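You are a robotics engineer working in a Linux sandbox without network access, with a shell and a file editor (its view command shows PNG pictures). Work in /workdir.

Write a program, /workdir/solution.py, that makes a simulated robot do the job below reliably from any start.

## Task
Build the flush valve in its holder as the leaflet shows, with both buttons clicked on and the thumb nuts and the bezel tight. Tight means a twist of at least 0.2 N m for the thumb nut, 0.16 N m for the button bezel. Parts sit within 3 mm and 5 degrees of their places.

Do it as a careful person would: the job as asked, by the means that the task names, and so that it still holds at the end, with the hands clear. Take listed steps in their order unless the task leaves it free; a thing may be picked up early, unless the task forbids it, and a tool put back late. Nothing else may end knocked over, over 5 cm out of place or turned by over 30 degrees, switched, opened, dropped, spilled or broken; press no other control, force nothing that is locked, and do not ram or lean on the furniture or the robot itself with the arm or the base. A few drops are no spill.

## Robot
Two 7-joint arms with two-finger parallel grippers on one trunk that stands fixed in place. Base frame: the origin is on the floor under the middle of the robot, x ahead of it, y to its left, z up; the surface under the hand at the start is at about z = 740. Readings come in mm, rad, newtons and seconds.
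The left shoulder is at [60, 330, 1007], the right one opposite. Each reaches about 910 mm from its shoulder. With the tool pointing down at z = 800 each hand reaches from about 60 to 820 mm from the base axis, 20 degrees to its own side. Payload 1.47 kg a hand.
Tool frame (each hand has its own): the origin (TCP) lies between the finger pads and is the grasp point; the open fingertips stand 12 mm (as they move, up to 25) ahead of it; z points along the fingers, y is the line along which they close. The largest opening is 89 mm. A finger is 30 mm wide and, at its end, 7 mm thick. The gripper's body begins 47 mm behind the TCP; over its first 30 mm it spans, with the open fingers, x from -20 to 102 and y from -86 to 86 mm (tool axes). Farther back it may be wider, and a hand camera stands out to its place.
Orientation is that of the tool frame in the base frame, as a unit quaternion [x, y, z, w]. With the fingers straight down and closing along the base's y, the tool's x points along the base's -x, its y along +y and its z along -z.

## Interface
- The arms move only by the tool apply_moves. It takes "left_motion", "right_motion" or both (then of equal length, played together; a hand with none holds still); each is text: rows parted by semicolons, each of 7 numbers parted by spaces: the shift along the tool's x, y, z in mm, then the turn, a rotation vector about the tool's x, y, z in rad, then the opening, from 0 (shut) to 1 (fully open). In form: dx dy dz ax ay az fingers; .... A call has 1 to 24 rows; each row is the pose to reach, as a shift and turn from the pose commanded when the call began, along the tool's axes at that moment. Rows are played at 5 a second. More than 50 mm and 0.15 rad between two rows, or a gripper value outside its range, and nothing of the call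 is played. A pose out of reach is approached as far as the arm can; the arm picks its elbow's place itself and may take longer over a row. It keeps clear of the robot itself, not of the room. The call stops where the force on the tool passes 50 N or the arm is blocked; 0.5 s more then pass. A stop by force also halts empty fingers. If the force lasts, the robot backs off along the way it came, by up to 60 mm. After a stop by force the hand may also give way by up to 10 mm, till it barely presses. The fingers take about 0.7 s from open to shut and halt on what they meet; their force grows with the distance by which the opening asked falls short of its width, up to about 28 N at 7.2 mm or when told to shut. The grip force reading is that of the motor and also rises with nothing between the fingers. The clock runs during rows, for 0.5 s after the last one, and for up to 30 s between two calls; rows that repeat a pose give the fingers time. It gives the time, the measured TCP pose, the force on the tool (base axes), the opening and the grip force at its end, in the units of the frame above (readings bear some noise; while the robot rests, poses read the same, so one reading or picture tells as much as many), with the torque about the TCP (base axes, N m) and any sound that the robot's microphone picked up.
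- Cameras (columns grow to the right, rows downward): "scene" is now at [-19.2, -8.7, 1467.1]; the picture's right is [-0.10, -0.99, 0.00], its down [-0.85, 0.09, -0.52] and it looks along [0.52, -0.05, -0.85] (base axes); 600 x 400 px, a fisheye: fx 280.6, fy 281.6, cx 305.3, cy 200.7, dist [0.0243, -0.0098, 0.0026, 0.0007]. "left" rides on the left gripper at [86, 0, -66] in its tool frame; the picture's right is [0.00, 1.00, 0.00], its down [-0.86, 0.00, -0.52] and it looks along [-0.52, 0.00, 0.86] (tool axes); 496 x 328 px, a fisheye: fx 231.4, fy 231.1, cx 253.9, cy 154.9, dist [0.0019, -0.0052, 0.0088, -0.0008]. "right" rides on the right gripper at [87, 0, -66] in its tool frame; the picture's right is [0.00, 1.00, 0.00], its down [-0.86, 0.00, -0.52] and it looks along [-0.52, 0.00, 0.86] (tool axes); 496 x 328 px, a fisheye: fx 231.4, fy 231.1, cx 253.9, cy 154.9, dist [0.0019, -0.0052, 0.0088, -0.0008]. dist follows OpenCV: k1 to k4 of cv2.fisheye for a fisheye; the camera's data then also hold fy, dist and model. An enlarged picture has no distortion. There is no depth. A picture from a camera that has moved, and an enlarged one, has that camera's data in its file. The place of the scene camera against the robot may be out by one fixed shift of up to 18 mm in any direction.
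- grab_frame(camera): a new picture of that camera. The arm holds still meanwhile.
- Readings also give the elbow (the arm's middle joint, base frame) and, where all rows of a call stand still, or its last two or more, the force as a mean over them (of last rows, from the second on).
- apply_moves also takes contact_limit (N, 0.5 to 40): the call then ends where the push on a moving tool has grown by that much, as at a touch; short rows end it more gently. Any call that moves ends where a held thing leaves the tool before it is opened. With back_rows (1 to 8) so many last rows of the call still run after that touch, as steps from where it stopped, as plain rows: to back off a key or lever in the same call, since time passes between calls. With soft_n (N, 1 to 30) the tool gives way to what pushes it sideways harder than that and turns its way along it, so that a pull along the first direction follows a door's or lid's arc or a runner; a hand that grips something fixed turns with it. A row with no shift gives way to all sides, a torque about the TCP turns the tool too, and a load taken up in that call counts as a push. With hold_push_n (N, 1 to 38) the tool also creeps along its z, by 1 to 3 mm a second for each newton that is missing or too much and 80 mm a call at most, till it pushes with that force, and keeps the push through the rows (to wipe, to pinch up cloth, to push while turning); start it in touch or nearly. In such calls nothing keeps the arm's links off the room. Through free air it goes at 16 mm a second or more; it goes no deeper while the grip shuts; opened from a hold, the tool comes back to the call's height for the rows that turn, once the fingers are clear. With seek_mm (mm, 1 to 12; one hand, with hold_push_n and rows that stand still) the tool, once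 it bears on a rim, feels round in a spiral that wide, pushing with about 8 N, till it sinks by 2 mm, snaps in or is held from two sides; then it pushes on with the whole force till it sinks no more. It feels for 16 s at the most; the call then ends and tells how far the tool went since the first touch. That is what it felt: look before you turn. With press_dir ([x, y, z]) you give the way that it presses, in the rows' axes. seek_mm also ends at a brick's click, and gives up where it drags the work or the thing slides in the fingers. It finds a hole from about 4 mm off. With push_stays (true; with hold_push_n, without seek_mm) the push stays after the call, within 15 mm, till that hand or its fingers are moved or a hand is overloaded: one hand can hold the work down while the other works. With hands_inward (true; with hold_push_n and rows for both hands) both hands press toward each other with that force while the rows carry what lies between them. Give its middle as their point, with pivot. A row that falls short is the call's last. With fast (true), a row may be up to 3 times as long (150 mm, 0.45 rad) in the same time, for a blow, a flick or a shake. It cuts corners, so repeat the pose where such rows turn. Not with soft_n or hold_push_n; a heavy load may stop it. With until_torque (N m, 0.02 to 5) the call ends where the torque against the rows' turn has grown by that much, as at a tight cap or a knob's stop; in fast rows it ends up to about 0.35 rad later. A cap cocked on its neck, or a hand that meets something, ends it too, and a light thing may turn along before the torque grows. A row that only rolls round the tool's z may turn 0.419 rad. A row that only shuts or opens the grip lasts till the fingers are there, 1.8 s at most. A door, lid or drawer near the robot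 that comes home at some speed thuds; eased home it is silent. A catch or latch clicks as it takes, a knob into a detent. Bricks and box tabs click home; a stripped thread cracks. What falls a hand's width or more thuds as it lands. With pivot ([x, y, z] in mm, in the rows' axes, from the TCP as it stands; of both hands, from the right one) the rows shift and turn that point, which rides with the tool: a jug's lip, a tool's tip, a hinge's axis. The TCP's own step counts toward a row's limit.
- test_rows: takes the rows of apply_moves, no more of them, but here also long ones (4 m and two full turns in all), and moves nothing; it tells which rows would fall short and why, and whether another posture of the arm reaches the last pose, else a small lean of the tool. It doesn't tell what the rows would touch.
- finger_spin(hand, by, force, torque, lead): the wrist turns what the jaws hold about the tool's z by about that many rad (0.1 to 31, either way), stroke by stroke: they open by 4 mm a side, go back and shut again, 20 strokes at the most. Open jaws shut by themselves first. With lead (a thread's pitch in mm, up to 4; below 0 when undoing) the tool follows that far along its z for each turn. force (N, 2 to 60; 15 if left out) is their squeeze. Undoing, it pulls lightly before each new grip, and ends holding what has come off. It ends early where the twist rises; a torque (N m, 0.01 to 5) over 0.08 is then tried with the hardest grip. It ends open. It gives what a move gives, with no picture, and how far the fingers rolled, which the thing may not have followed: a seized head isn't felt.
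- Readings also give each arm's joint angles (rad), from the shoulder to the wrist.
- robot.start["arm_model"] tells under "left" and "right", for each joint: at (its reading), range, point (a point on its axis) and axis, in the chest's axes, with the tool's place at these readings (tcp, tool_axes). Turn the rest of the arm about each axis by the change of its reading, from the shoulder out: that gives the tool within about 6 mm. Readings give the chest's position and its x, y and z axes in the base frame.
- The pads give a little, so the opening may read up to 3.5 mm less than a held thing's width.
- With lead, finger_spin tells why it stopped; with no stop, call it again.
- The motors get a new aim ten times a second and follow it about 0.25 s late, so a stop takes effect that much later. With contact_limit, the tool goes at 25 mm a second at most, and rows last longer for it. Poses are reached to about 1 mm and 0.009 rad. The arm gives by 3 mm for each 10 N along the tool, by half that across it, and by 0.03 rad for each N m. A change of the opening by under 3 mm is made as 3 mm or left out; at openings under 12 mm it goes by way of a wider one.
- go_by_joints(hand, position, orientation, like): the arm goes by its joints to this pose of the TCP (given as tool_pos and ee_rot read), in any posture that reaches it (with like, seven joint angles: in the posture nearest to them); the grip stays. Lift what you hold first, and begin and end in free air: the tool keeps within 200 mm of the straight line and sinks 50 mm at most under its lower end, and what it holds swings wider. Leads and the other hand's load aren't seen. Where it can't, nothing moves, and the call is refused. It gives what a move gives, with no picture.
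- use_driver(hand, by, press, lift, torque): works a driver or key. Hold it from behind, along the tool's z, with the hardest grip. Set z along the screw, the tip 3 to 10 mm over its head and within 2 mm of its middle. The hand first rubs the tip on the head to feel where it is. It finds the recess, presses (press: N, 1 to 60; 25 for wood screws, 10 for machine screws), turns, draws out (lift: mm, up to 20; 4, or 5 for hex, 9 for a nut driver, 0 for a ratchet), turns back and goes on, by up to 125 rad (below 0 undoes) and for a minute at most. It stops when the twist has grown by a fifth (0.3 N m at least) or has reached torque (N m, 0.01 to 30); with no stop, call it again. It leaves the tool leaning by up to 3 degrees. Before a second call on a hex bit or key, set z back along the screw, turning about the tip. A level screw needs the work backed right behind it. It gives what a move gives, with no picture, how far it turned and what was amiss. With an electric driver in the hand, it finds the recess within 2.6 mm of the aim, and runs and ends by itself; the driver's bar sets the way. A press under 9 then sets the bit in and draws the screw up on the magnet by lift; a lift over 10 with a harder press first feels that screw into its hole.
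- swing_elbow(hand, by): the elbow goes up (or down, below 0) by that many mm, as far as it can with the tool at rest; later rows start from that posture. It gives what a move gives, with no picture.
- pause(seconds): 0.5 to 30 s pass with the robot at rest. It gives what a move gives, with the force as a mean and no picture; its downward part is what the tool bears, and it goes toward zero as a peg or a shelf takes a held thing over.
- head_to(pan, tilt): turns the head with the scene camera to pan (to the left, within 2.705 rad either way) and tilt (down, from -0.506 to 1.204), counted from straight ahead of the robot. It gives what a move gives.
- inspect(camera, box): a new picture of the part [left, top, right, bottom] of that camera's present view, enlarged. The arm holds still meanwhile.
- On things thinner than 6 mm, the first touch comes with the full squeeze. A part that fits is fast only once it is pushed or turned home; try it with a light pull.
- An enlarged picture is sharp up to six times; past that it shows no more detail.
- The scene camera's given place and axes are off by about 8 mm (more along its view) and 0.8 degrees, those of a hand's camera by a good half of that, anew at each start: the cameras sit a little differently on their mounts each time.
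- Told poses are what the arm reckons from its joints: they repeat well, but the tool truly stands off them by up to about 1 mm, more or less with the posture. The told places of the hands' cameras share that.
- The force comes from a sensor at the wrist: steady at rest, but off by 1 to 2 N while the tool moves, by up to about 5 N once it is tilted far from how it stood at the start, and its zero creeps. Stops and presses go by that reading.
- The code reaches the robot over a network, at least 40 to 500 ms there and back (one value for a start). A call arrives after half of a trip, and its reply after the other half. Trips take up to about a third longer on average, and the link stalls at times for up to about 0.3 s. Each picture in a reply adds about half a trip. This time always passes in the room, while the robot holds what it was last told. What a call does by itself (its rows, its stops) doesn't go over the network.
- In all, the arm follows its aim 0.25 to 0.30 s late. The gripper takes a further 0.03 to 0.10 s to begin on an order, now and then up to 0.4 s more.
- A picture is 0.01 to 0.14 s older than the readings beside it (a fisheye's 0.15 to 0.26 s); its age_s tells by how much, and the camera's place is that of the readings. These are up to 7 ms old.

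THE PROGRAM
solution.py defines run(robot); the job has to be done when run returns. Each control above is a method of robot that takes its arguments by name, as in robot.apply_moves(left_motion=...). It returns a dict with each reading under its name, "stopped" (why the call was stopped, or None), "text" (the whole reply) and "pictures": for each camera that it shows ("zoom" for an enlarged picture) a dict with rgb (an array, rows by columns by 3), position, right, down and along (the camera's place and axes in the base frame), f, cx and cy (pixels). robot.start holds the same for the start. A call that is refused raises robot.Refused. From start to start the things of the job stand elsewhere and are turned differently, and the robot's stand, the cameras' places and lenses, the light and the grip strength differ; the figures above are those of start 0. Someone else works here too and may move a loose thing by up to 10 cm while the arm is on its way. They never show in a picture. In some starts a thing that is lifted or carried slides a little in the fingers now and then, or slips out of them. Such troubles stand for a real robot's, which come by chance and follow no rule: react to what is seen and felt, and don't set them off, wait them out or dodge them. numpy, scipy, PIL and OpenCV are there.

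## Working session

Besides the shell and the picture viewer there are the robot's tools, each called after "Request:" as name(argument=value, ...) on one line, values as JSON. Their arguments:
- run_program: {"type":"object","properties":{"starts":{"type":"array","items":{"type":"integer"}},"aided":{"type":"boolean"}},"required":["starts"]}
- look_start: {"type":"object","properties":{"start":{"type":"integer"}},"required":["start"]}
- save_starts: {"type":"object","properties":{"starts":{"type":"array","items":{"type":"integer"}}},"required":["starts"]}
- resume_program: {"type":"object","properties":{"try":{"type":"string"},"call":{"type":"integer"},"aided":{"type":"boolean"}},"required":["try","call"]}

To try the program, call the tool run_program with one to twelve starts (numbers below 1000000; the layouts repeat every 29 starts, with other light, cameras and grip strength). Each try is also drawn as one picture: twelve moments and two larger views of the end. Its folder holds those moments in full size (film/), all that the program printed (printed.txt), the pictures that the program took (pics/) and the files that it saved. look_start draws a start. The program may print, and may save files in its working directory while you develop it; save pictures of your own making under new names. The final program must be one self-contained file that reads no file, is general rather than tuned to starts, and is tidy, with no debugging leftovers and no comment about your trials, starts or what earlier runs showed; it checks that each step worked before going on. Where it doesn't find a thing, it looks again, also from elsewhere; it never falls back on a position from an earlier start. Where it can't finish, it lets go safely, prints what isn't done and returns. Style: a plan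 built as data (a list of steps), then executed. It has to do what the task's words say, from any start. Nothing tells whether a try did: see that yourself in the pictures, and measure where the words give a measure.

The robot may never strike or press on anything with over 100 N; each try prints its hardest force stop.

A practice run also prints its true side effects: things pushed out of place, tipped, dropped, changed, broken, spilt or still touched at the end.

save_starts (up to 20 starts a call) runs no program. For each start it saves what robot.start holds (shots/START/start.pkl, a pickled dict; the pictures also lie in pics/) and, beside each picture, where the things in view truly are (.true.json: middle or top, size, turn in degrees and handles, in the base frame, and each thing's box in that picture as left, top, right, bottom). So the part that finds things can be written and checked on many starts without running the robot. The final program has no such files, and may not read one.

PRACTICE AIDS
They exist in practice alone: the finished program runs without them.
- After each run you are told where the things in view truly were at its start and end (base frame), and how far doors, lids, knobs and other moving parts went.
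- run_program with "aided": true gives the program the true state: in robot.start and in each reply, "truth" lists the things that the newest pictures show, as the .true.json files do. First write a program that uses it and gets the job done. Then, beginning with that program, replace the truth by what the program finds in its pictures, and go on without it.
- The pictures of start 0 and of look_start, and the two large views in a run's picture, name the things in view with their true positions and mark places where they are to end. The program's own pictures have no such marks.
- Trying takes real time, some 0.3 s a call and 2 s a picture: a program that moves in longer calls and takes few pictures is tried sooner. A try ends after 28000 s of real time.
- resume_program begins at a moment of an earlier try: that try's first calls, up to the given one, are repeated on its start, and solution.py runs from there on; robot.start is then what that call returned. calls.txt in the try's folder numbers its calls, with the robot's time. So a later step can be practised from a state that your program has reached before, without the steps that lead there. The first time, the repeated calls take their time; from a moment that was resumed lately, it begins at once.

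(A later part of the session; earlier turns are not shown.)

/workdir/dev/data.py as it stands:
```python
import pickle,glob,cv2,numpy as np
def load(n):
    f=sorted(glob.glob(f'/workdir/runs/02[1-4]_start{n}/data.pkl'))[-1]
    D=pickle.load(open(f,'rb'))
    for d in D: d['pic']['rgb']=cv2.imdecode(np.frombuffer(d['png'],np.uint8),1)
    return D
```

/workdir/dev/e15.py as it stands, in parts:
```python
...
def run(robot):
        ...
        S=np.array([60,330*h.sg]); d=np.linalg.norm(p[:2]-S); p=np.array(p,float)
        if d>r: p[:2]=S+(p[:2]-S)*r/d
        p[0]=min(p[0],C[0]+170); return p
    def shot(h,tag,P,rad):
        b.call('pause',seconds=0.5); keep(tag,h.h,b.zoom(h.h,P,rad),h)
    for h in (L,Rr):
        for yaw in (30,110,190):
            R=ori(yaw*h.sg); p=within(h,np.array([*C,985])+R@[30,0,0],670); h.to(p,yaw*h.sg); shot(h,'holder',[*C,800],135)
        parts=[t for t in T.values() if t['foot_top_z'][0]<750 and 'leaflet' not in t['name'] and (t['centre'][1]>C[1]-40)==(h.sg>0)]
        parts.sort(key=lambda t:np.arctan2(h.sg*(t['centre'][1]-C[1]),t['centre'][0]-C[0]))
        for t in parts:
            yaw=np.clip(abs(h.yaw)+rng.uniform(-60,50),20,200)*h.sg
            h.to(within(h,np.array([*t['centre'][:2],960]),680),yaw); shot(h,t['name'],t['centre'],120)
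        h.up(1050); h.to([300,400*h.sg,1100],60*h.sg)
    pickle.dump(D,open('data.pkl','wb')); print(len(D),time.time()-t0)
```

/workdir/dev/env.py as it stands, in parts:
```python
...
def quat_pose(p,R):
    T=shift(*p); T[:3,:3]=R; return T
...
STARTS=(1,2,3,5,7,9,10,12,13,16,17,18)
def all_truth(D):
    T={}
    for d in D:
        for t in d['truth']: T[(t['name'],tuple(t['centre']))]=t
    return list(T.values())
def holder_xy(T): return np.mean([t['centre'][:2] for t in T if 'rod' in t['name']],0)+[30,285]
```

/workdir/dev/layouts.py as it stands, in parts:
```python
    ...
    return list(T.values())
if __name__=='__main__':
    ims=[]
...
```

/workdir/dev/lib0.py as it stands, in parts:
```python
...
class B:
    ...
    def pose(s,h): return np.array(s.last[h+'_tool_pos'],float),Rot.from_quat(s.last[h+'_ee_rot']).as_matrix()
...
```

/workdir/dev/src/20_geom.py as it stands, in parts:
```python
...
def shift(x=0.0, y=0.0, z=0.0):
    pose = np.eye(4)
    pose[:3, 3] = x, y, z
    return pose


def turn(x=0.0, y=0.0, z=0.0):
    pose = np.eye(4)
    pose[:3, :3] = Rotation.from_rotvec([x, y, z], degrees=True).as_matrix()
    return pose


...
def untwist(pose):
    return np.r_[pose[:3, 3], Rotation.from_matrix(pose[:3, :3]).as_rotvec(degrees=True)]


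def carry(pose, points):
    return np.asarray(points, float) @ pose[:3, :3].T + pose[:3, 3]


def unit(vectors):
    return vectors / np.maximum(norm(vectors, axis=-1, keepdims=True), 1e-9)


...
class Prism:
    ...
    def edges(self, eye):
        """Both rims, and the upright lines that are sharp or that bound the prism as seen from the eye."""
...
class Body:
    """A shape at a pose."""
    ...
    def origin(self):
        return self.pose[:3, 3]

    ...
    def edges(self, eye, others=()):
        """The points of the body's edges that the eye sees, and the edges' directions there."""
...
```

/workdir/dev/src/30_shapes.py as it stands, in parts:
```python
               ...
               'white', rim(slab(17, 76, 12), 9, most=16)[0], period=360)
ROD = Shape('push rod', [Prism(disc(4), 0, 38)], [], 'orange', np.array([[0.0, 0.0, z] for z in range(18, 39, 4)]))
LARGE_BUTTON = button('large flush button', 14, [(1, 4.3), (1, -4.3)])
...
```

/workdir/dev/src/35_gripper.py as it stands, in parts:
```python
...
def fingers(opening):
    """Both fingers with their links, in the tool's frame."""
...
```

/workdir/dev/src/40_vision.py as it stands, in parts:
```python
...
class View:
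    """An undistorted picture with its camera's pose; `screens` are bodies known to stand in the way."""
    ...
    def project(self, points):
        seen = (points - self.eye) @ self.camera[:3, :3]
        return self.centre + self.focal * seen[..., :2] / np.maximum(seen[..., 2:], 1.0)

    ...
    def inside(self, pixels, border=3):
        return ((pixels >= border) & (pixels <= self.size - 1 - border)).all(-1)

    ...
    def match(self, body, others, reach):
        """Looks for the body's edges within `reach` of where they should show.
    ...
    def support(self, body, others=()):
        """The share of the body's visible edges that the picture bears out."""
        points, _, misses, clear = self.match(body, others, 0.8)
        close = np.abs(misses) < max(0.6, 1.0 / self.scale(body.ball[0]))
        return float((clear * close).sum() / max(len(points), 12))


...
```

```bash
cd /workdir; head -36 runs/023_start5/printed.txt | grep -i "joint\|pos\|rot\|reach\|elbow" | cut -c1-330; python3 - <<'EOF'
import pickle,numpy as np
np.set_printoptions(precision=2,suppress=True,linewidth=200)
for n in range(20):
    s=pickle.load(open(f'shots/{n}/start.pkl','rb'))
    print(n,np.array(s['left_tool_pos']).round(),np.array(s['left_joint angles']),np.array(s['right_tool_pos']).round(),np.array(s['right_joint angles']))
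print([k for k in s]); print(s['arm_model']['left']['axis'][0],s['arm_model']['left']['at'])
EOF
```

```text
left_tool_pos: [299.9, 400.1, 1099.7]
left_ee_rot: [-0.5, 0.866, 0.0, 0.001]
left_joint angles: [-1.703, -1.21, 0.599, 2.222, 0.613, 1.981, 2.997]
left_elbow: [124.1, 77.0, 1151.1]
right_tool_pos: [301.2, -399.3, 1099.6]
right_ee_rot: [0.5, 0.866, 0.001, 0.001]
right_joint angles: [-0.159, -0.766, -0.073, 2.293, -0.051, 1.611, -2.307]
right_elbow: [-104.0, -308.0, 1253.9]
chest position: [0.0, -0.1, 1007.0]
left_tool_pos: [457.3, 213.1, 1031.9]
left_ee_rot: [-0.362, 0.932, 0.0, -0.001]
left_joint angles: [-2.203, -1.864, 0.457, 1.915, 1.525, 2.707, 3.061]
left_elbow: [253.1, 105.9, 967.1]
left hand out of reach, approached as far as the arm can: row 6 (row 6: joint 7 at its end (1 is at the shoulder); short by 7.0 mm and 0.0 rad)
right_tool_pos: [301.1, -399.4, 1099.6]
right_ee_rot: [0.5, 0.866, 0.001, 0.001]
0 [ 367.  137. 1097.] [ 1.07 -0.43 -0.39  2.05 -0.16  1.49 -2.42] [ 358. -159. 1094.] [ 1.12 -0.52 -0.45  2.1  -0.21  1.51 -2.4 ]
1 [ 337.  200. 1116.] [ 0.9  -0.6  -0.3   2.12 -0.17  1.6  -2.5 ] [ 433. -164. 1028.] [ 1.45 -0.4  -0.88  2.1  -0.31  1.31 -2.45]
2 [ 384.   70. 1114.] [ 0.58 -0.2   0.08  1.83  0.02  1.51 -2.48] [ 426. -322. 1031.] [-1.14 -0.69  0.88  2.2   0.51  1.44  2.68]
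3 [ 409.  216. 1064.] [ 0.65 -0.4  -0.27  2.14 -0.11  1.39 -2.73] [ 440. -143. 1043.] [ 1.46 -0.31 -0.87  2.02 -0.24  1.33 -2.48]
4 [ 421.  194. 1053.] [ 0.67 -0.33 -0.27  2.11 -0.09  1.35 -2.7 ] [ 348. -178. 1120.] [ 1.11 -0.56 -0.43  2.06 -0.22  1.6  -2.41]
5 [ 461.  394. 1057.] [-1.36 -0.51  0.96  2.02  0.41  1.44  2.61] [ 498.  -99. 1032.] [ 0.21  0.06  0.28  1.79 -0.02  1.3  -2.64]
6 [ 364.  144. 1107.] [ 1.06 -0.44 -0.38  2.03 -0.16  1.53 -2.43] [ 359. -156. 1093.] [ 1.01 -0.48 -0.36  2.1  -0.16  1.5  -2.44]
7 [ 371.  124. 1096.] [ 1.06 -0.38 -0.38  2.02 -0.14  1.48 -2.42] [ 393. -245. 1093.] [ 1.33 -0.69 -0.73  2.09 -0.44  1.61 -2.43]
8 [ 440.  244. 1024.] [ 0.66 -0.33 -0.38  2.18 -0.13  1.27 -2.81] [ 442. -135. 1030.] [ 1.04 -0.19 -0.52  2.04 -0.1   1.27 -2.58]
9 [ 395.  242. 1085.] [ 0.62 -0.47 -0.27  2.13 -0.12  1.46 -2.76] [ 432. -167. 1034.] [ 1.44 -0.41 -0.87  2.09 -0.32  1.34 -2.45]
10 [ 451.  102. 1035.] [ 0.48 -0.09  0.04  1.94  0.    1.29 -2.62] [ 420. -280. 1012.] [ 1.49 -0.89 -0.97  2.24 -0.69  1.52 -2.36]
11 [ 445.  128. 1044.] [ 0.92 -0.17 -0.4   1.99 -0.07  1.31 -2.6 ] [ 427. -179. 1067.] [ 1.45 -0.47 -0.85  2.03 -0.35  1.45 -2.43]
12 [ 457.   74. 1037.] [ 0.51 -0.02  0.07  1.87  0.    1.3  -2.57] [ 394. -310. 1042.] [ 1.08 -0.74 -0.73  2.26 -0.47  1.48 -2.61]
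13 [ 462.   -1. 1013.] [ 0.43  0.15  0.28  1.73 -0.04  1.27 -2.42] [ 467. -439. 1044.] [-1.38 -0.38  0.96  2.02  0.31  1.36  2.61]
14 [ 384.   75. 1105.] [ 0.81 -0.22 -0.13  1.87 -0.03  1.48 -2.45] [ 369. -280. 1092.] [ 1.26 -0.83 -0.68  2.16 -0.48  1.68 -2.43]
15 [ 462.  174. 1020.] [ 1.31 -0.25 -0.85  2.05 -0.2   1.26 -2.61] [ 428. -176. 1051.] [ 1.46 -0.47 -0.87  2.07 -0.36  1.4  -2.42]
16 [ 395.  241. 1073.] [ 0.62 -0.47 -0.28  2.16 -0.13  1.43 -2.76] [ 367. -138. 1089.] [ 1.03 -0.43 -0.37  2.07 -0.15  1.47 -2.43]
17 [ 448.  115. 1034.] [ 0.58 -0.12 -0.07  1.98 -0.01  1.28 -2.63] [ 419. -265. 1066.] [ 1.55 -0.84 -0.91  2.09 -0.63  1.64 -2.35]
18 [ 426.  182. 1033.] [ 1.26 -0.4  -0.74  2.13 -0.27  1.32 -2.51] [ 379.  -98. 1063.] [ 0.93 -0.3  -0.26  2.06 -0.08  1.37 -2.44]
19 [ 387.   57. 1077.] [ 0.57 -0.18  0.11  1.92  0.02  1.4  -2.46] [ 448. -340. 1031.] [ 1.14 -0.59 -0.92  2.15 -0.47  1.4  -2.75]
['stopped', 'text', 'time_s', 'left_tool_pos', 'left_ee_rot', 'left_contact_force', 'left_ft_torque', 'left_grip_width', 'left_grasp_force', 'left_joint angles', 'left_elbow', 'right_tool_pos', 'right_ee_rot', 'right_contact_force', 'right_ft_torque', 'right_grip_width', 'right_grasp_force', 'right_joint angles', 'right_elbow', 'chest position', 'chest axes', 'head pan, tilt', 'pictures', 'arm_model']
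[0.0, 0.0, -1.0] [0.57491, -0.18064, 0.10891, 1.91724, 0.01937, 1.40394, -2.46475]
```

```bash
cd /workdir; cat > dev/tune.py <<'EOF'
exec(open('/workdir/dev/env.py').read())
from data import load
import pickle,collections
cal=pickle.load(open('/tmp/cal.pkl','rb'))
SH={s.name:s for s in (SEAL,TUBE,LARGE_FLOAT,SMALL_FLOAT,COLLAR,NUT,SPACER,BRIDGE,ROD,LARGE_BUTTON,SMALL_BUTTON,BEZEL)}
def true_body(t):
    s=SH[t['name']]; x,y,_=t['centre']; z=t['foot_top_z'][0]
    if s is BRIDGE: return Body(s,shift(x,y,z)@turn(z=t['yaw']+90))
    if s is LARGE_BUTTON: return Body(s,shift(x,y,z)@turn(z=t['yaw'])@shift(2.5,0,0))
    if s is SMALL_BUTTON and t['tilt']>45: return Body(s,shift(x,y,TABLE+9)@turn(z=t['yaw']+180)@turn(y=90)@shift(0,0,-12))
    if s is SMALL_BUTTON: return Body(s,shift(x,y,z)@turn(z=t['yaw']+180)@shift(-.5,0,0))
    return Body(s,shift(x,y,z))
def groups(body,eye):
    own=carry(inv(body.pose),eye); L=[('mark%d'%i,m) for i,m in enumerate(body.shape.marks)]
    for i,p in enumerate(body.shape.prisms):
        e=p.edges(own); L+=[('p%d low'%i,e[0]),('p%d top'%i,e[1])]+[('p%d side'%i,x) for x in e[2:]]
    return L
def analyse(pairs,label):
    G=collections.defaultdict(list)
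    for v,b,others in pairs:
        P,W,m,c=v.match(b,others,1.3); own=carry(inv(b.pose),P); Wo=W@b.pose[:3,:3]; eye=carry(inv(b.pose),v.eye)
        for name,(pts,dirs) in groups(b,v.eye):
            d=norm(own[:,None]-pts[None],axis=-1); i=np.where(d.min(1)<1e-4)[0]; j=d.argmin(1)[i]
            if 'side' in name:
                pr=b.shape.prisms[int(name[1:name.index(' ')])]; out=unit(np.c_[pts[j,:2]-pr.polygon.mean(0),np.zeros(len(j))])
            else: out=np.c_[dirs[j,1],-dirs[j,0],np.zeros(len(j))]
            near=(out*(eye-own[i])).sum(1)>0
            for k,o,nr in zip(i,out,near): G[name].append((Wo[k]@o,Wo[k,2],m[k],c[k],nr))
    print(label)
    for name,g in G.items():
        g=np.array(g); s=''
        for tag,sel in(('far',g[:,4]==0),('near',g[:,4]==1)):
            h=g[sel&(g[:,3]>0.5)]
            if len(h)>8: r=h[:,2]*np.sign(h[:,0]); s+=' %s %+.2f(sd %.2f cl %.2f)'%(tag,np.median(r),1.48*np.median(abs(r-np.median(r))),g[sel,3].mean())
        h=g[g[:,3]>0.5]
        if len(h)>12:
            w=np.ones(len(h))
            for _ in range(8):
                x=np.linalg.solve(h[:,:2].T@(h[:,:2]*w[:,None])+np.diag([.01,.3]),h[:,:2].T@(h[:,2]*w)); w=1/(1+((h[:,2]-h[:,:2]@x)/.2)**2)
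            print('   %-9s n%5d dr %+.2f dz %+.2f'%(name,len(g),*x),s)
def hover_views():
    for n in STARTS:
        D=load(n); T=all_truth(D)
        for d in D:
            if d['cam']=='scene' or (n,d['cam']) in((2,'right'),(13,'right'),(5,'left')): continue
            yield n,d,T,View(d['pic'],cal[n,d['cam']][0],[Body(fingers(round(d['w'])),quat_pose(*d['pose']))]),Body(HOLDER,cal[n,d['cam']][1])
if __name__=='__main__':
    S=collections.defaultdict(list); E=collections.defaultdict(list)
    for n,d,T,v,H in hover_views():
        if d['tag']=='holder': S['holder'].append((v,fit(v,H,(2,2,2,.3,.3,.3)),[])); continue
        B=[true_body(t) for t in T if t['name'] in SH]; R=Body(RACK,shift(*(holder_xy(T)-[30,285]),TABLE))
        for b in B+[R]:
            if (b.shape.name==d['tag'] or b is R and d['tag']=='push rod') and v.inside(v.project(b.corners),10).all() and norm(v.project(b.origin)-248)<140:
                o=[x for x in B+[H,R] if x is not b]; f=fit(v,b,others=o); S[b.shape.name].append((v,f,o))
                e=f.origin-b.origin; u=unit(b.origin[:2]-v.eye[:2]); E[b.shape.name].append([e[:2]@u,np.cross([*u,0],e)[2],untwist(inv(b.pose)@f.pose)[3:]@b.pose[2,:3],v.support(f,o)])
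    for k in (sys.argv[1:] or S):
        e=np.array(E.get(k,[[0]*4])); analyse(S[k],'%s n=%d err(radial,tang,yaw,sup) mean %s sd %s minsup %.2f'%(k,len(S[k]),e.mean(0),e.std(0),e[:,3].min()))
EOF
python3 dev/tune.py
```

```text
holder n=63 err(radial,tang,yaw,sup) mean [0. 0. 0. 0.] sd [0. 0. 0. 0.] minsup 0.00
   mark0     n  748 dr -0.07 dz -0.05  far -0.06(sd 0.27 cl 1.00) near -0.06(sd 0.29 cl 1.00)
   mark1     n  753 dr -0.09 dz +0.07  far -0.04(sd 0.22 cl 1.00) near -0.10(sd 0.31 cl 1.00)
   mark2     n  683 dr -0.07 dz -0.00  far -0.06(sd 0.27 cl 1.00) near -0.07(sd 0.23 cl 1.00)
   mark3     n  683 dr -0.06 dz +0.05  far -0.03(sd 0.33 cl 0.99) near -0.06(sd 0.33 cl 1.00)
   p0 low    n 1065 dr +0.05 dz +0.12  far -0.02(sd 0.22 cl 1.00) near +0.03(sd 0.10 cl 0.99)
   p0 top    n 3861 dr +0.04 dz -0.08  far +0.01(sd 0.10 cl 1.00) near +0.03(sd 0.12 cl 0.99)
   p0 side   n  696 dr -0.33 dz -0.00  far -0.35(sd 0.35 cl 0.95) near -0.30(sd 0.25 cl 1.00)
   p1 low    n  319 dr +0.04 dz +0.62  far +0.09(sd 0.37 cl 0.96) near -0.14(sd 0.20 cl 0.97)
   p1 top    n  750 dr -0.12 dz +0.31  far +0.05(sd 0.46 cl 1.00) near -0.29(sd 0.45 cl 1.00)
   p1 side   n  236 dr +0.20 dz +0.00  far +0.24(sd 0.31 cl 1.00) near +0.13(sd 0.42 cl 0.99)
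   p2 low    n  285 dr -0.11 dz +0.52  far -0.10(sd 0.20 cl 0.99) near -0.26(sd 0.19 cl 1.00)
   p2 top    n  756 dr -0.00 dz +0.04  far -0.00(sd 0.16 cl 1.00) near +0.02(sd 1.00 cl 1.00)
   p2 side   n  246 dr +0.01 dz +0.00  far -0.02(sd 0.21 cl 0.98) near +0.02(sd 0.16 cl 1.00)
   p3 low    n  242 dr +0.01 dz +0.69  far +0.11(sd 0.15 cl 0.99) near -0.19(sd 0.20 cl 1.00)
   p3 top    n  670 dr +0.02 dz -0.03  far +0.01(sd 0.13 cl 1.00) near -0.01(sd 0.95 cl 1.00)
   p3 side   n  217 dr +0.03 dz +0.00  far +0.06(sd 0.17 cl 1.00) near +0.03(sd 0.10 cl 1.00)
   p4 low    n  329 dr +0.06 dz +0.62  far +0.21(sd 0.27 cl 1.00) near -0.10(sd 0.18 cl 0.99)
   p4 top    n  741 dr -0.13 dz +0.22  far -0.02(sd 0.35 cl 1.00) near -0.28(sd 0.73 cl 1.00)
   p4 side   n  237 dr +0.17 dz +0.00  far +0.21(sd 0.26 cl 1.00) near +0.14(sd 0.23 cl 1.00)
   p5 low    n  286 dr -0.09 dz +0.57  far -0.04(sd 0.11 cl 0.98) near -0.24(sd 0.14 cl 1.00)
   p5 top    n  756 dr -0.01 dz +0.02  far -0.02(sd 0.16 cl 1.00) near +0.03(sd 1.09 cl 1.00)
   p5 side   n  248 dr +0.03 dz -0.00  far +0.03(sd 0.16 cl 0.99) near +0.02(sd 0.16 cl 1.00)
   p6 low    n  266 dr +0.00 dz +0.63  far +0.01(sd 0.25 cl 1.00) near -0.14(sd 0.17 cl 0.99)
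   p6 top    n  681 dr +0.02 dz -0.07  far +0.00(sd 0.14 cl 1.00) near +0.03(sd 1.32 cl 1.00)
   p6 side   n  225 dr +0.03 dz -0.00  far +0.03(sd 0.19 cl 1.00) near +0.02(sd 0.19 cl 1.00)
   p7 low    n 1384 dr -0.19 dz -0.78  far -0.05(sd 0.10 cl 1.00) near -0.09(sd 0.35 cl 0.90)
   p7 top    n 3788 dr -0.06 dz +0.03  far -0.04(sd 0.14 cl 1.00) near -0.05(sd 0.12 cl 1.00)
   p7 side   n  124 dr -0.34 dz -0.00  far -0.38(sd 0.19 cl 1.00) near -0.20(sd 0.18 cl 1.00)
   p8 low    n 1159 dr +1.88 dz +3.89  far +1.89(sd 0.26 cl 0.38) near +0.92(sd 0.53 cl 0.93)
   p8 top    n 2358 dr +1.98 dz -0.02  far +1.83(sd 0.28 cl 0.62) near +1.91(sd 0.48 cl 0.32)
   p8 side   n  125 dr +1.87 dz +0.00  far +1.94(sd 0.32 cl 0.40) near +1.85(sd 0.19 cl 0.53)
   p9 low    n  429 dr +0.24 dz -1.55  far +0.05(sd 0.52 cl 0.95) near +0.48(sd 1.00 cl 0.98)
   p9 top    n  750 dr -0.18 dz +1.03  far +0.01(sd 0.49 cl 0.96) near -0.55(sd 0.28 cl 0.99)
   p9 side   n 1385 dr +0.07 dz -0.00  far +0.06(sd 0.23 cl 0.99) near +0.10(sd 0.21 cl 0.99)
   p10 low   n  428 dr -0.05 dz +0.07  far -0.11(sd 0.21 cl 0.98) near -0.06(sd 0.13 cl 0.98)
   p10 top   n  536 dr +0.24 dz -0.01  far +0.29(sd 0.51 cl 0.95) near +0.22(sd 0.49 cl 0.53)
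   p10 side  n 2011 dr -0.05 dz +0.00  far -0.05(sd 0.15 cl 0.99) near -0.06(sd 0.21 cl 0.98)
   p11 low   n  425 dr +0.77 dz +0.64  far +0.76(sd 0.40 cl 0.95) near +0.53(sd 0.77 cl 0.42)
   p11 top   n  673 dr +0.13 dz -0.36  far -0.03(sd 0.17 cl 0.98) near +0.35(sd 0.27 cl 0.94)
   p11 side  n  716 dr +0.10 dz -0.00  far +0.12(sd 0.31 cl 0.97) near +0.17(sd 0.55 cl 0.98)
   p12 low   n  428 dr -0.08 dz +0.07  far -0.10(sd 0.15 cl 0.97) near -0.11(sd 0.12 cl 0.97)
   p12 top   n  537 dr +0.18 dz -0.33  far +0.16(sd 0.44 cl 0.95) near +0.31(sd 0.46 cl 0.52)
   p12 side  n 2011 dr -0.08 dz +0.00  far -0.09(sd 0.15 cl 0.99) near -0.08(sd 0.18 cl 0.98)
   p13 low   n  424 dr +0.95 dz +0.27  far +0.95(sd 0.26 cl 0.96) near +0.87(sd 0.48 cl 0.35)
   p13 top   n  658 dr +0.13 dz -0.35  far -0.03(sd 0.17 cl 0.99) near +0.31(sd 0.30 cl 0.90)
   p13 side  n  717 dr +0.12 dz +0.00  far +0.12(sd 0.44 cl 0.99) near +0.19(sd 0.46 cl 0.97)
column spacer n=22 err(radial,tang,yaw,sup) mean [-0.16 -0.18 -4.76  0.85] sd [ 0.59  0.52 12.37  0.07] minsup 0.73
   mark0     n  264 dr +0.29 dz +0.36  far +0.31(sd 0.71 cl 1.00) near +0.13(sd 0.30 cl 1.00)
   p0 low    n  204 dr +0.06 dz +0.50  far +0.22(sd 0.20 cl 1.00) near -0.05(sd 0.14 cl 1.00)
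   p0 top    n  294 dr +0.29 dz -1.79  far +0.04(sd 0.15 cl 1.00) near +0.58(sd 0.38 cl 1.00)
   p0 side   n   42 dr +0.13 dz +0.00  far +0.14(sd 0.21 cl 1.00) near +0.14(sd 0.22 cl 1.00)
   p1 low    n  146 dr -0.07 dz +0.00  far -0.40(sd 0.87 cl 0.97) near -0.06(sd 0.17 cl 0.94)
   p1 side   n  482 dr -0.19 dz -0.00  far -0.20(sd 0.19 cl 1.00) near -0.22(sd 0.22 cl 1.00)
   p2 low    n  215 dr -0.12 dz +0.57  far +0.01(sd 0.12 cl 1.00) near -0.26(sd 0.15 cl 0.79)
   p2 top    n  437 dr +0.04 dz -0.31  far -0.06(sd 0.12 cl 1.00) near +0.09(sd 0.67 cl 1.00)
   p2 side   n   42 dr -0.05 dz +0.00  far -0.11(sd 0.14 cl 1.00) near -0.03(sd 0.08 cl 1.00)
overflow tube n=11 err(radial,tang,yaw,sup) mean [ 0.07  0.2  -6.92  0.86] sd [0.64 0.76 2.27 0.04] minsup 0.81
   mark0     n  176 dr -0.14 dz -0.35  far -0.23(sd 0.10 cl 1.00) near -0.06(sd 0.12 cl 1.00)
   p0 low    n  184 dr -0.20 dz +3.14  far +0.04(sd 0.14 cl 1.00) near -0.63(sd 0.54 cl 1.00)
   p0 top    n  331 dr +0.02 dz -0.49  far -0.05(sd 0.11 cl 1.00) near +0.11(sd 0.15 cl 1.00)
   p0 side   n   22 dr -0.07 dz +0.00  near -0.15(sd 0.18 cl 1.00)
   p1 low    n  112 dr -0.03 dz +0.14  far +0.15(sd 0.11 cl 1.00) near -0.04(sd 0.40 cl 0.94)
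   p1 top    n  231 dr -0.14 dz +0.35  far -0.02(sd 0.10 cl 1.00) near -0.25(sd 0.33 cl 0.99)
   p1 side   n  352 dr +0.01 dz -0.00  far -0.05(sd 0.26 cl 0.96) near +0.02(sd 0.15 cl 0.97)
float collar n=22 err(radial,tang,yaw,sup) mean [-0.08  0.25  5.13  0.94] sd [0.44 0.68 4.98 0.03] minsup 0.85
   mark0     n  506 dr -0.14 dz -0.74  far -0.31(sd 0.14 cl 1.00) near -0.00(sd 0.11 cl 1.00)
   p0 low    n  283 dr -0.32 dz +0.06  far -0.29(sd 0.22 cl 1.00) near -0.37(sd 0.24 cl 0.96)
   p0 top    n  638 dr -0.13 dz -0.06  far -0.16(sd 0.10 cl 1.00) near -0.11(sd 0.11 cl 1.00)
   p0 side   n  132 dr -0.21 dz -0.00  far -0.15(sd 0.10 cl 1.00) near -0.31(sd 0.19 cl 1.00)
large float n=11 err(radial,tang,yaw,sup) mean [-0.11  0.25 14.21  0.87] sd [0.61 0.54 6.62 0.09] minsup 0.72
   mark0     n  253 dr +0.08 dz -1.02  far -0.18(sd 0.25 cl 1.00) near +0.28(sd 0.24 cl 1.00)
   p0 low    n  200 dr -0.14 dz -0.25  far -0.83(sd 0.87 cl 1.00) near -0.10(sd 0.19 cl 0.96)
   p0 top    n  462 dr -0.32 dz +0.10  far -0.29(sd 0.25 cl 1.00) near -0.34(sd 0.19 cl 1.00)
   p0 side   n  132 dr -0.50 dz +0.00  far -0.65(sd 0.31 cl 1.00) near -0.41(sd 0.37 cl 0.99)
small float n=11 err(radial,tang,yaw,sup) mean [-0.06  0.24  0.55  0.86] sd [0.66 0.69 8.22 0.08] minsup 0.71
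   mark0     n  253 dr -0.01 dz -0.55  far -0.15(sd 0.18 cl 1.00) near +0.09(sd 0.17 cl 1.00)
   p0 low    n  174 dr -0.28 dz -0.35  far -0.77(sd 0.71 cl 1.00) near -0.22(sd 0.27 cl 0.94)
   p0 top    n  396 dr -0.30 dz +0.18  far -0.25(sd 0.17 cl 1.00) near -0.32(sd 0.20 cl 1.00)
   p0 side   n  110 dr -0.44 dz -0.00  far -0.46(sd 0.25 cl 1.00) near -0.55(sd 0.52 cl 1.00)
valve seal n=10 err(radial,tang,yaw,sup) mean [-0.16  0.18  1.33  0.92] sd [0.48 0.56 6.85 0.03] minsup 0.87
   mark0     n  120 dr -0.26 dz -0.80  far -0.48(sd 0.14 cl 1.00) near -0.08(sd 0.20 cl 1.00)
   p0 low    n  196 dr -0.04 dz -0.09  far +0.04(sd 0.13 cl 1.00) near -0.03(sd 0.12 cl 1.00)
   p0 top    n  440 dr -0.18 dz +0.27  far -0.08(sd 0.11 cl 1.00) near -0.28(sd 0.30 cl 1.00)
   p0 side   n   20 dr -0.10 dz +0.00  far -0.04(sd 0.13 cl 1.00) near -0.19(sd 0.18 cl 1.00)
   p1 low    n   79 dr -0.15 dz -0.21  far -0.85(sd 0.33 cl 1.00) near -0.10(sd 0.12 cl 0.99)
   p1 top    n  150 dr -0.35 dz -0.74  far -0.55(sd 0.19 cl 1.00) near -0.18(sd 0.17 cl 1.00)
   p1 side   n   60 dr -0.66 dz -0.00  far -0.54(sd 0.25 cl 1.00) near -0.78(sd 0.28 cl 1.00)
valve bridge n=12 err(radial,tang,yaw,sup) mean [ 0.06 -0.05  0.07  0.8 ] sd [0.57 0.68 0.48 0.06] minsup 0.70
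   mark0     n  144 dr +0.48 dz -0.88  far +0.24(sd 0.19 cl 1.00) near +0.69(sd 0.14 cl 1.00)
   mark1     n  144 dr -0.43 dz -0.82  far -0.62(sd 0.13 cl 1.00) near -0.25(sd 0.13 cl 1.00)
   mark2     n  144 dr +0.48 dz -0.91  far +0.23(sd 0.17 cl 1.00) near +0.71(sd 0.13 cl 1.00)
   mark3     n  144 dr -0.43 dz -0.82  far -0.65(sd 0.13 cl 1.00) near -0.26(sd 0.14 cl 1.00)
   p0 low    n  293 dr -0.11 dz +0.34  far +0.16(sd 0.26 cl 1.00) near -0.27(sd 0.42 cl 0.99)
   p0 top    n  707 dr +0.06 dz -0.09  far +0.01(sd 0.16 cl 1.00) near +0.09(sd 0.16 cl 1.00)
   p0 side   n   48 dr +0.29 dz -0.00  far +0.28(sd 0.37 cl 1.00)
   p1 low    n  199 dr -0.07 dz +0.06  far -0.42(sd 0.64 cl 1.00) near -0.04(sd 0.40 cl 0.94)
   p1 top    n  444 dr -0.14 dz +0.00  far -0.13(sd 0.11 cl 0.97) near -0.15(sd 0.11 cl 0.99)
   p1 side   n  120 dr -0.16 dz -0.00  far -0.20(sd 0.27 cl 1.00) near -0.10(sd 0.40 cl 1.00)
small flush button n=10 err(radial,tang,yaw,sup) mean [0.02 0.22 0.1  0.85] sd [0.48 0.54 0.51 0.09] minsup 0.74
   mark0     n  106 dr +0.00 dz -0.01  near +0.05(sd 0.14 cl 1.00)
   mark1     n   62 dr -0.53 dz +0.14  far -0.37(sd 0.20 cl 0.99) near -0.06(sd 0.18 cl 1.00)
   p0 low    n  175 dr +0.11 dz +0.15  far -0.08(sd 0.72 cl 0.97) near -0.11(sd 0.48 cl 1.00)
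   p0 top    n  160 dr -1.43 dz -0.05  far -0.11(sd 0.28 cl 0.98) near -0.32(sd 0.26 cl 1.00)
   p0 side   n  126 dr -0.15 dz +0.00  near -0.12(sd 0.23 cl 1.00)
   mark2     n   48 dr +0.21 dz -0.00  far -0.03(sd 0.18 cl 0.85) near -0.04(sd 0.16 cl 0.92)
thumb nut n=19 err(radial,tang,yaw,sup) mean [-0.34  0.26  4.86  0.91] sd [ 0.57  0.59 15.07  0.05] minsup 0.79
   mark0     n  228 dr -0.16 dz -0.48  far -0.24(sd 0.36 cl 1.00) near -0.04(sd 0.17 cl 1.00)
   p0 low    n  187 dr -0.03 dz -0.49  far -0.45(sd 0.32 cl 1.00) near +0.06(sd 0.37 cl 0.99)
   p0 top    n  380 dr -0.09 dz +0.10  far -0.07(sd 0.19 cl 1.00) near -0.12(sd 0.22 cl 1.00)
   p0 side   n  114 dr -0.28 dz -0.00  far -0.27(sd 0.36 cl 1.00) near -0.34(sd 0.38 cl 1.00)
large flush button n=10 err(radial,tang,yaw,sup) mean [-0.01 -0.19 -0.08  0.67] sd [0.98 0.61 1.88 0.11] minsup 0.51
   mark0     n  133 dr -0.52 dz +0.62  near -0.60(sd 0.64 cl 0.99)
   mark2     n  120 dr -0.27 dz -0.13  far -0.28(sd 0.54 cl 1.00) near -0.25(sd 0.61 cl 1.00)
   mark3     n  120 dr -0.18 dz -0.83  far -0.39(sd 0.46 cl 1.00) near -0.02(sd 0.45 cl 1.00)
   p0 low    n  132 dr -0.12 dz -0.10  near -0.12(sd 0.63 cl 0.88)
   p0 top    n  270 dr -0.21 dz -0.41  far -0.39(sd 0.53 cl 0.97) near -0.12(sd 0.33 cl 1.00)
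   p0 side   n  145 dr -0.18 dz -0.00  far -0.23(sd 0.61 cl 0.99) near -0.17(sd 0.29 cl 0.99)
push rod n=40 err(radial,tang,yaw,sup) mean [-0.34 -0.01 26.73  0.82] sd [ 0.73  0.75 19.3   0.19] minsup 0.29
   p0 top    n  480 dr -0.06 dz -0.01  far -0.07(sd 0.29 cl 0.99) near -0.05(sd 0.36 cl 0.98)
   p0 side   n  480 dr -0.06 dz -0.00  far -0.05(sd 0.25 cl 1.00) near -0.05(sd 0.23 cl 0.99)
rod rack n=20 err(radial,tang,yaw,sup) mean [-0.07 -0.07  0.12  0.8 ] sd [0.51 0.57 0.23 0.08] minsup 0.69
   p0 low    n  530 dr -0.51 dz +1.46  near -0.81(sd 0.33 cl 0.94)
   p0 top    n 1180 dr -0.05 dz -0.22  far -0.11(sd 0.10 cl 1.00) near -0.01(sd 0.06 cl 1.00)
   p0 side   n  160 dr -0.30 dz +0.00  far -0.21(sd 0.29 cl 1.00) near -0.29(sd 0.26 cl 0.98)
button bezel n=10 err(radial,tang,yaw,sup) mean [-0.29  0.11 -5.12  0.76] sd [0.45 0.53 7.02 0.1 ] minsup 0.54
   mark0     n  350 dr +0.28 dz -0.62  far +0.06(sd 0.39 cl 1.00) near +0.46(sd 0.35 cl 1.00)
   p0 low    n  142 dr +0.18 dz -0.07  near +0.20(sd 0.22 cl 0.96)
   p1 low    n  166 dr -0.20 dz -0.07  far -0.78(sd 0.68 cl 1.00) near -0.12(sd 0.87 cl 0.96)
   p1 top    n  440 dr -0.21 dz +0.40  far -0.11(sd 0.32 cl 1.00) near -0.31(sd 0.45 cl 1.00)
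   p1 side   n   90 dr -0.59 dz -0.00  far -0.58(sd 0.56 cl 1.00) near -0.55(sd 0.74 cl 1.00)
```

```bash
cd /workdir; ls; ls dev dev/src; cat dev/src/10_head.py dev/src/20_geom.py
```

```text
dev
pics
runs
shots
solution.py
start0
dev:
data.py
e1.py
e10.py
e11.py
e12.py
e13.py
e14.py
e15.py
e16.py
e2.py
e3.py
e4.py
e5.py
e6.py
e7.py
e8.py
e9.py
env.py
layouts.py
lib0.py
lib1.py
src
tile.py
tune.py
vis0.py

dev/src:
10_head.py
20_geom.py
30_shapes.py
35_gripper.py
40_vision.py
"""Builds the flush valve in its holder, in the order of the leaflet.

Every thing is modelled as a few convex prisms. The same models serve to find things in the
pictures, to measure how a part sits in the fingers, and to choose grips that touch nothing else.
Lengths are mm and angles degrees unless a name says otherwise; poses are 4 x 4 matrices.
"""
from dataclasses import dataclass, field
from functools import cached_property, lru_cache

import cv2
import numpy as np
from numpy.linalg import inv, norm
from scipy.spatial.transform import Rotation

TABLE = 740.0


class Trouble(Exception):
    """Something went wrong that another attempt may put right."""


class GiveUp(Exception):
    """The job cannot go on."""


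# ---------------------------------------------------------------- geometry

def shift(x=0.0, y=0.0, z=0.0):
    pose = np.eye(4)
    pose[:3, 3] = x, y, z
    return pose


def turn(x=0.0, y=0.0, z=0.0):
    pose = np.eye(4)
    pose[:3, :3] = Rotation.from_rotvec([x, y, z], degrees=True).as_matrix()
    return pose


def twist(vector):
    return shift(*vector[:3]) @ turn(*vector[3:])


def untwist(pose):
    return np.r_[pose[:3, 3], Rotation.from_matrix(pose[:3, :3]).as_rotvec(degrees=True)]


def carry(pose, points):
    return np.asarray(points, float) @ pose[:3, :3].T + pose[:3, 3]


def unit(vectors):
    return vectors / np.maximum(norm(vectors, axis=-1, keepdims=True), 1e-9)


def apart(a, b):
    """The level distance between two poses."""
    return norm(a[:2, 3] - b[:2, 3])


def grid(centre, half_x, half_y, step):
    x, y = np.meshgrid(np.arange(-half_x, half_x + 0.1, step), np.arange(-half_y, half_y + 0.1, step))
    return np.c_[x.ravel() + centre[0], y.ravel() + centre[1], np.full(x.size, TABLE)]


def arc(radius, x, y, start, end, count):
    angles = np.radians(np.linspace(start, end, count))
    return np.c_[x + radius * np.cos(angles), y + radius * np.sin(angles)]


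def disc(radius, x=0.0, y=0.0):
    count = 48 if radius > 8 else 24
    return arc(radius, x, y, 0, 360 - 360 / count, count)


def box(x0, x1, y0, y1):
    x0, x1, y0, y1 = min(x0, x1), max(x0, x1), min(y0, y1), max(y0, y1)
    return np.array([[x0, y0], [x1, y0], [x1, y1], [x0, y1]], float)


def slab(half_x, half_y, corner):
    x, y = half_x - corner, half_y - corner
    quarters = ((x, y, 0), (-x, y, 90), (-x, -y, 180), (x, -y, 270))
    return np.vstack([arc(corner, cx, cy, start, start + 90, 7) for cx, cy, start in quarters])


def rim(polygon, z, spacing=4.0, most=64):
    """Evenly spaced points on a level polygon, and the direction of its outline at each."""
    sides = np.roll(polygon, -1, 0) - polygon
    lengths = norm(sides, axis=1)
    ends = np.cumsum(lengths)
    count = int(np.clip(ends[-1] / spacing, 12, most))
    along = (np.arange(count) + 0.37) * ends[-1] / count
    side = np.searchsorted(ends, along)
    points = polygon[side] + sides[side] * (1 - (ends[side] - along) / lengths[side])[:, None]
    return np.c_[points, np.full(count, z)], np.c_[unit(sides[side]), np.zeros(count)]


def walls(polygon):
    """Outward normals and offsets of the sides of an anticlockwise convex polygon."""
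    normals = unit(np.roll(polygon, -1, 0) - polygon)[:, ::-1] * [1, -1]
    return normals, (normals * polygon).sum(1)


class Prism:
    """A convex polygon drawn out between two heights."""

    def __init__(self, polygon, low, high):
        self.polygon, self.low, self.high = polygon, low, high
        self.normals, self.offsets = walls(polygon)
        self.corners = np.vstack([np.c_[polygon, np.full(len(polygon), z)] for z in (low, high)])

    @cached_property
    def rims(self):
        return [rim(self.polygon, self.low), rim(self.polygon, self.high)]

    def edges(self, eye):
        """Both rims, and the upright lines that are sharp or that bound the prism as seen from the eye."""
        facing = self.normals @ eye[:2] > self.offsets
        sharp = (self.normals * np.roll(self.normals, 1, 0)).sum(1) < 0.7
        count = int(np.clip((self.high - self.low) / 4, 1, 16))
        heights = self.low + (np.arange(count) + 0.5) * (self.high - self.low) / count
        upright = np.tile([0.0, 0.0, 1.0], (count, 1))
        return self.rims + [(np.c_[np.tile(corner, (count, 1)), heights], upright)
                            for corner in self.polygon[sharp | (facing != np.roll(facing, 1))]]

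    def hides(self, points, eye, grown):
        """Whether the way from each point to the eye passes through the prism."""
        ways = eye - points
        room = np.c_[self.offsets - points[:, :2] @ self.normals.T,
                     self.high - points[:, 2], points[:, 2] - self.low] + grown
        rate = np.c_[ways[:, :2] @ self.normals.T, ways[:, 2], -ways[:, 2]]
        rate[np.abs(rate) < 1e-9] = 1e-9
        crossing = room / rate
        enters = np.where(rate < 0, crossing, 0).max(1)
        leaves = np.where(rate > 0, crossing, 1).min(1)
        return enters < leaves


@dataclass(eq=False)
class Shape:
    """Prisms, further outlines that show on them (marks), and points that have the thing's colour (spots)."""
    name: str
    prisms: list
    marks: list = field(default_factory=list)
    colour: str = ''
    spots: np.ndarray = None
    period: float = 0.0

    @cached_property
    def corners(self):
        return np.vstack([prism.corners for prism in self.prisms])


class Body:
    """A shape at a pose."""

    def __init__(self, shape, pose):
        self.shape, self.pose = shape, pose

    @property
    def origin(self):
        return self.pose[:3, 3]

    @cached_property
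    def corners(self):
        return carry(self.pose, self.shape.corners)

    @cached_property
    def ball(self):
        centre = (self.corners.min(0) + self.corners.max(0)) / 2
        return centre, norm(self.corners - centre, axis=1).max()

    def moved(self, pose):
        return Body(self.shape, pose)

    def edges(self, eye, others=()):
        """The points of the body's edges that the eye sees, and the edges' directions there."""
        own_eye = carry(inv(self.pose), eye)
        lines = self.shape.marks + [line for prism in self.shape.prisms for line in prism.edges(own_eye)]
        points = carry(self.pose, np.vstack([line[0] for line in lines]))
        directions = np.vstack([line[1] for line in lines]) @ self.pose[:3, :3].T
        seen = ~self.hides(points, eye, -0.15)
        for other in others:
            seen[seen] = ~other.hides(points[seen], eye, -0.15)
        return points[seen], directions[seen]

    def hides(self, points, eye, grown=0.0):
        hidden = np.zeros(len(points), bool)
        centre, radius = self.ball
        near = norm(np.cross(unit(points - eye), centre - eye), axis=1) < radius + 1
        if near.any():
            back = inv(self.pose)
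            own_points, own_eye = carry(back, points[near]), carry(back, eye)
            hidden[near] = np.any([prism.hides(own_points, own_eye, grown) for prism in self.shape.prisms], 0)
        return hidden

    @cached_property
    def footprints(self):
        """For each prism, the walls of its outline from above, and its top."""
        result = []
        for prism in self.shape.prisms:
            corners = carry(self.pose, prism.corners)
            hull = cv2.convexHull(np.float32(corners[:, :2].round(2)))[:, 0].astype(float)
            result.append((*walls(hull), corners[:, 2].max()))
        return result

    def clearance(self, points, enough=30.0):
        """The least distance from the points to the body or the space beneath it."""
        low, high = self.corners.min(0) - enough, self.corners.max(0) + enough
        points = points[(points[:, :2] > low[:2]).all(1) & (points < high).all(1)]
        for normals, offsets, top in self.footprints if len(points) else ():
            beside = (points[:, :2] @ normals.T - offsets).max(1)
            enough = min(enough, np.maximum(beside, points[:, 2] - top).min())
        return enough
```

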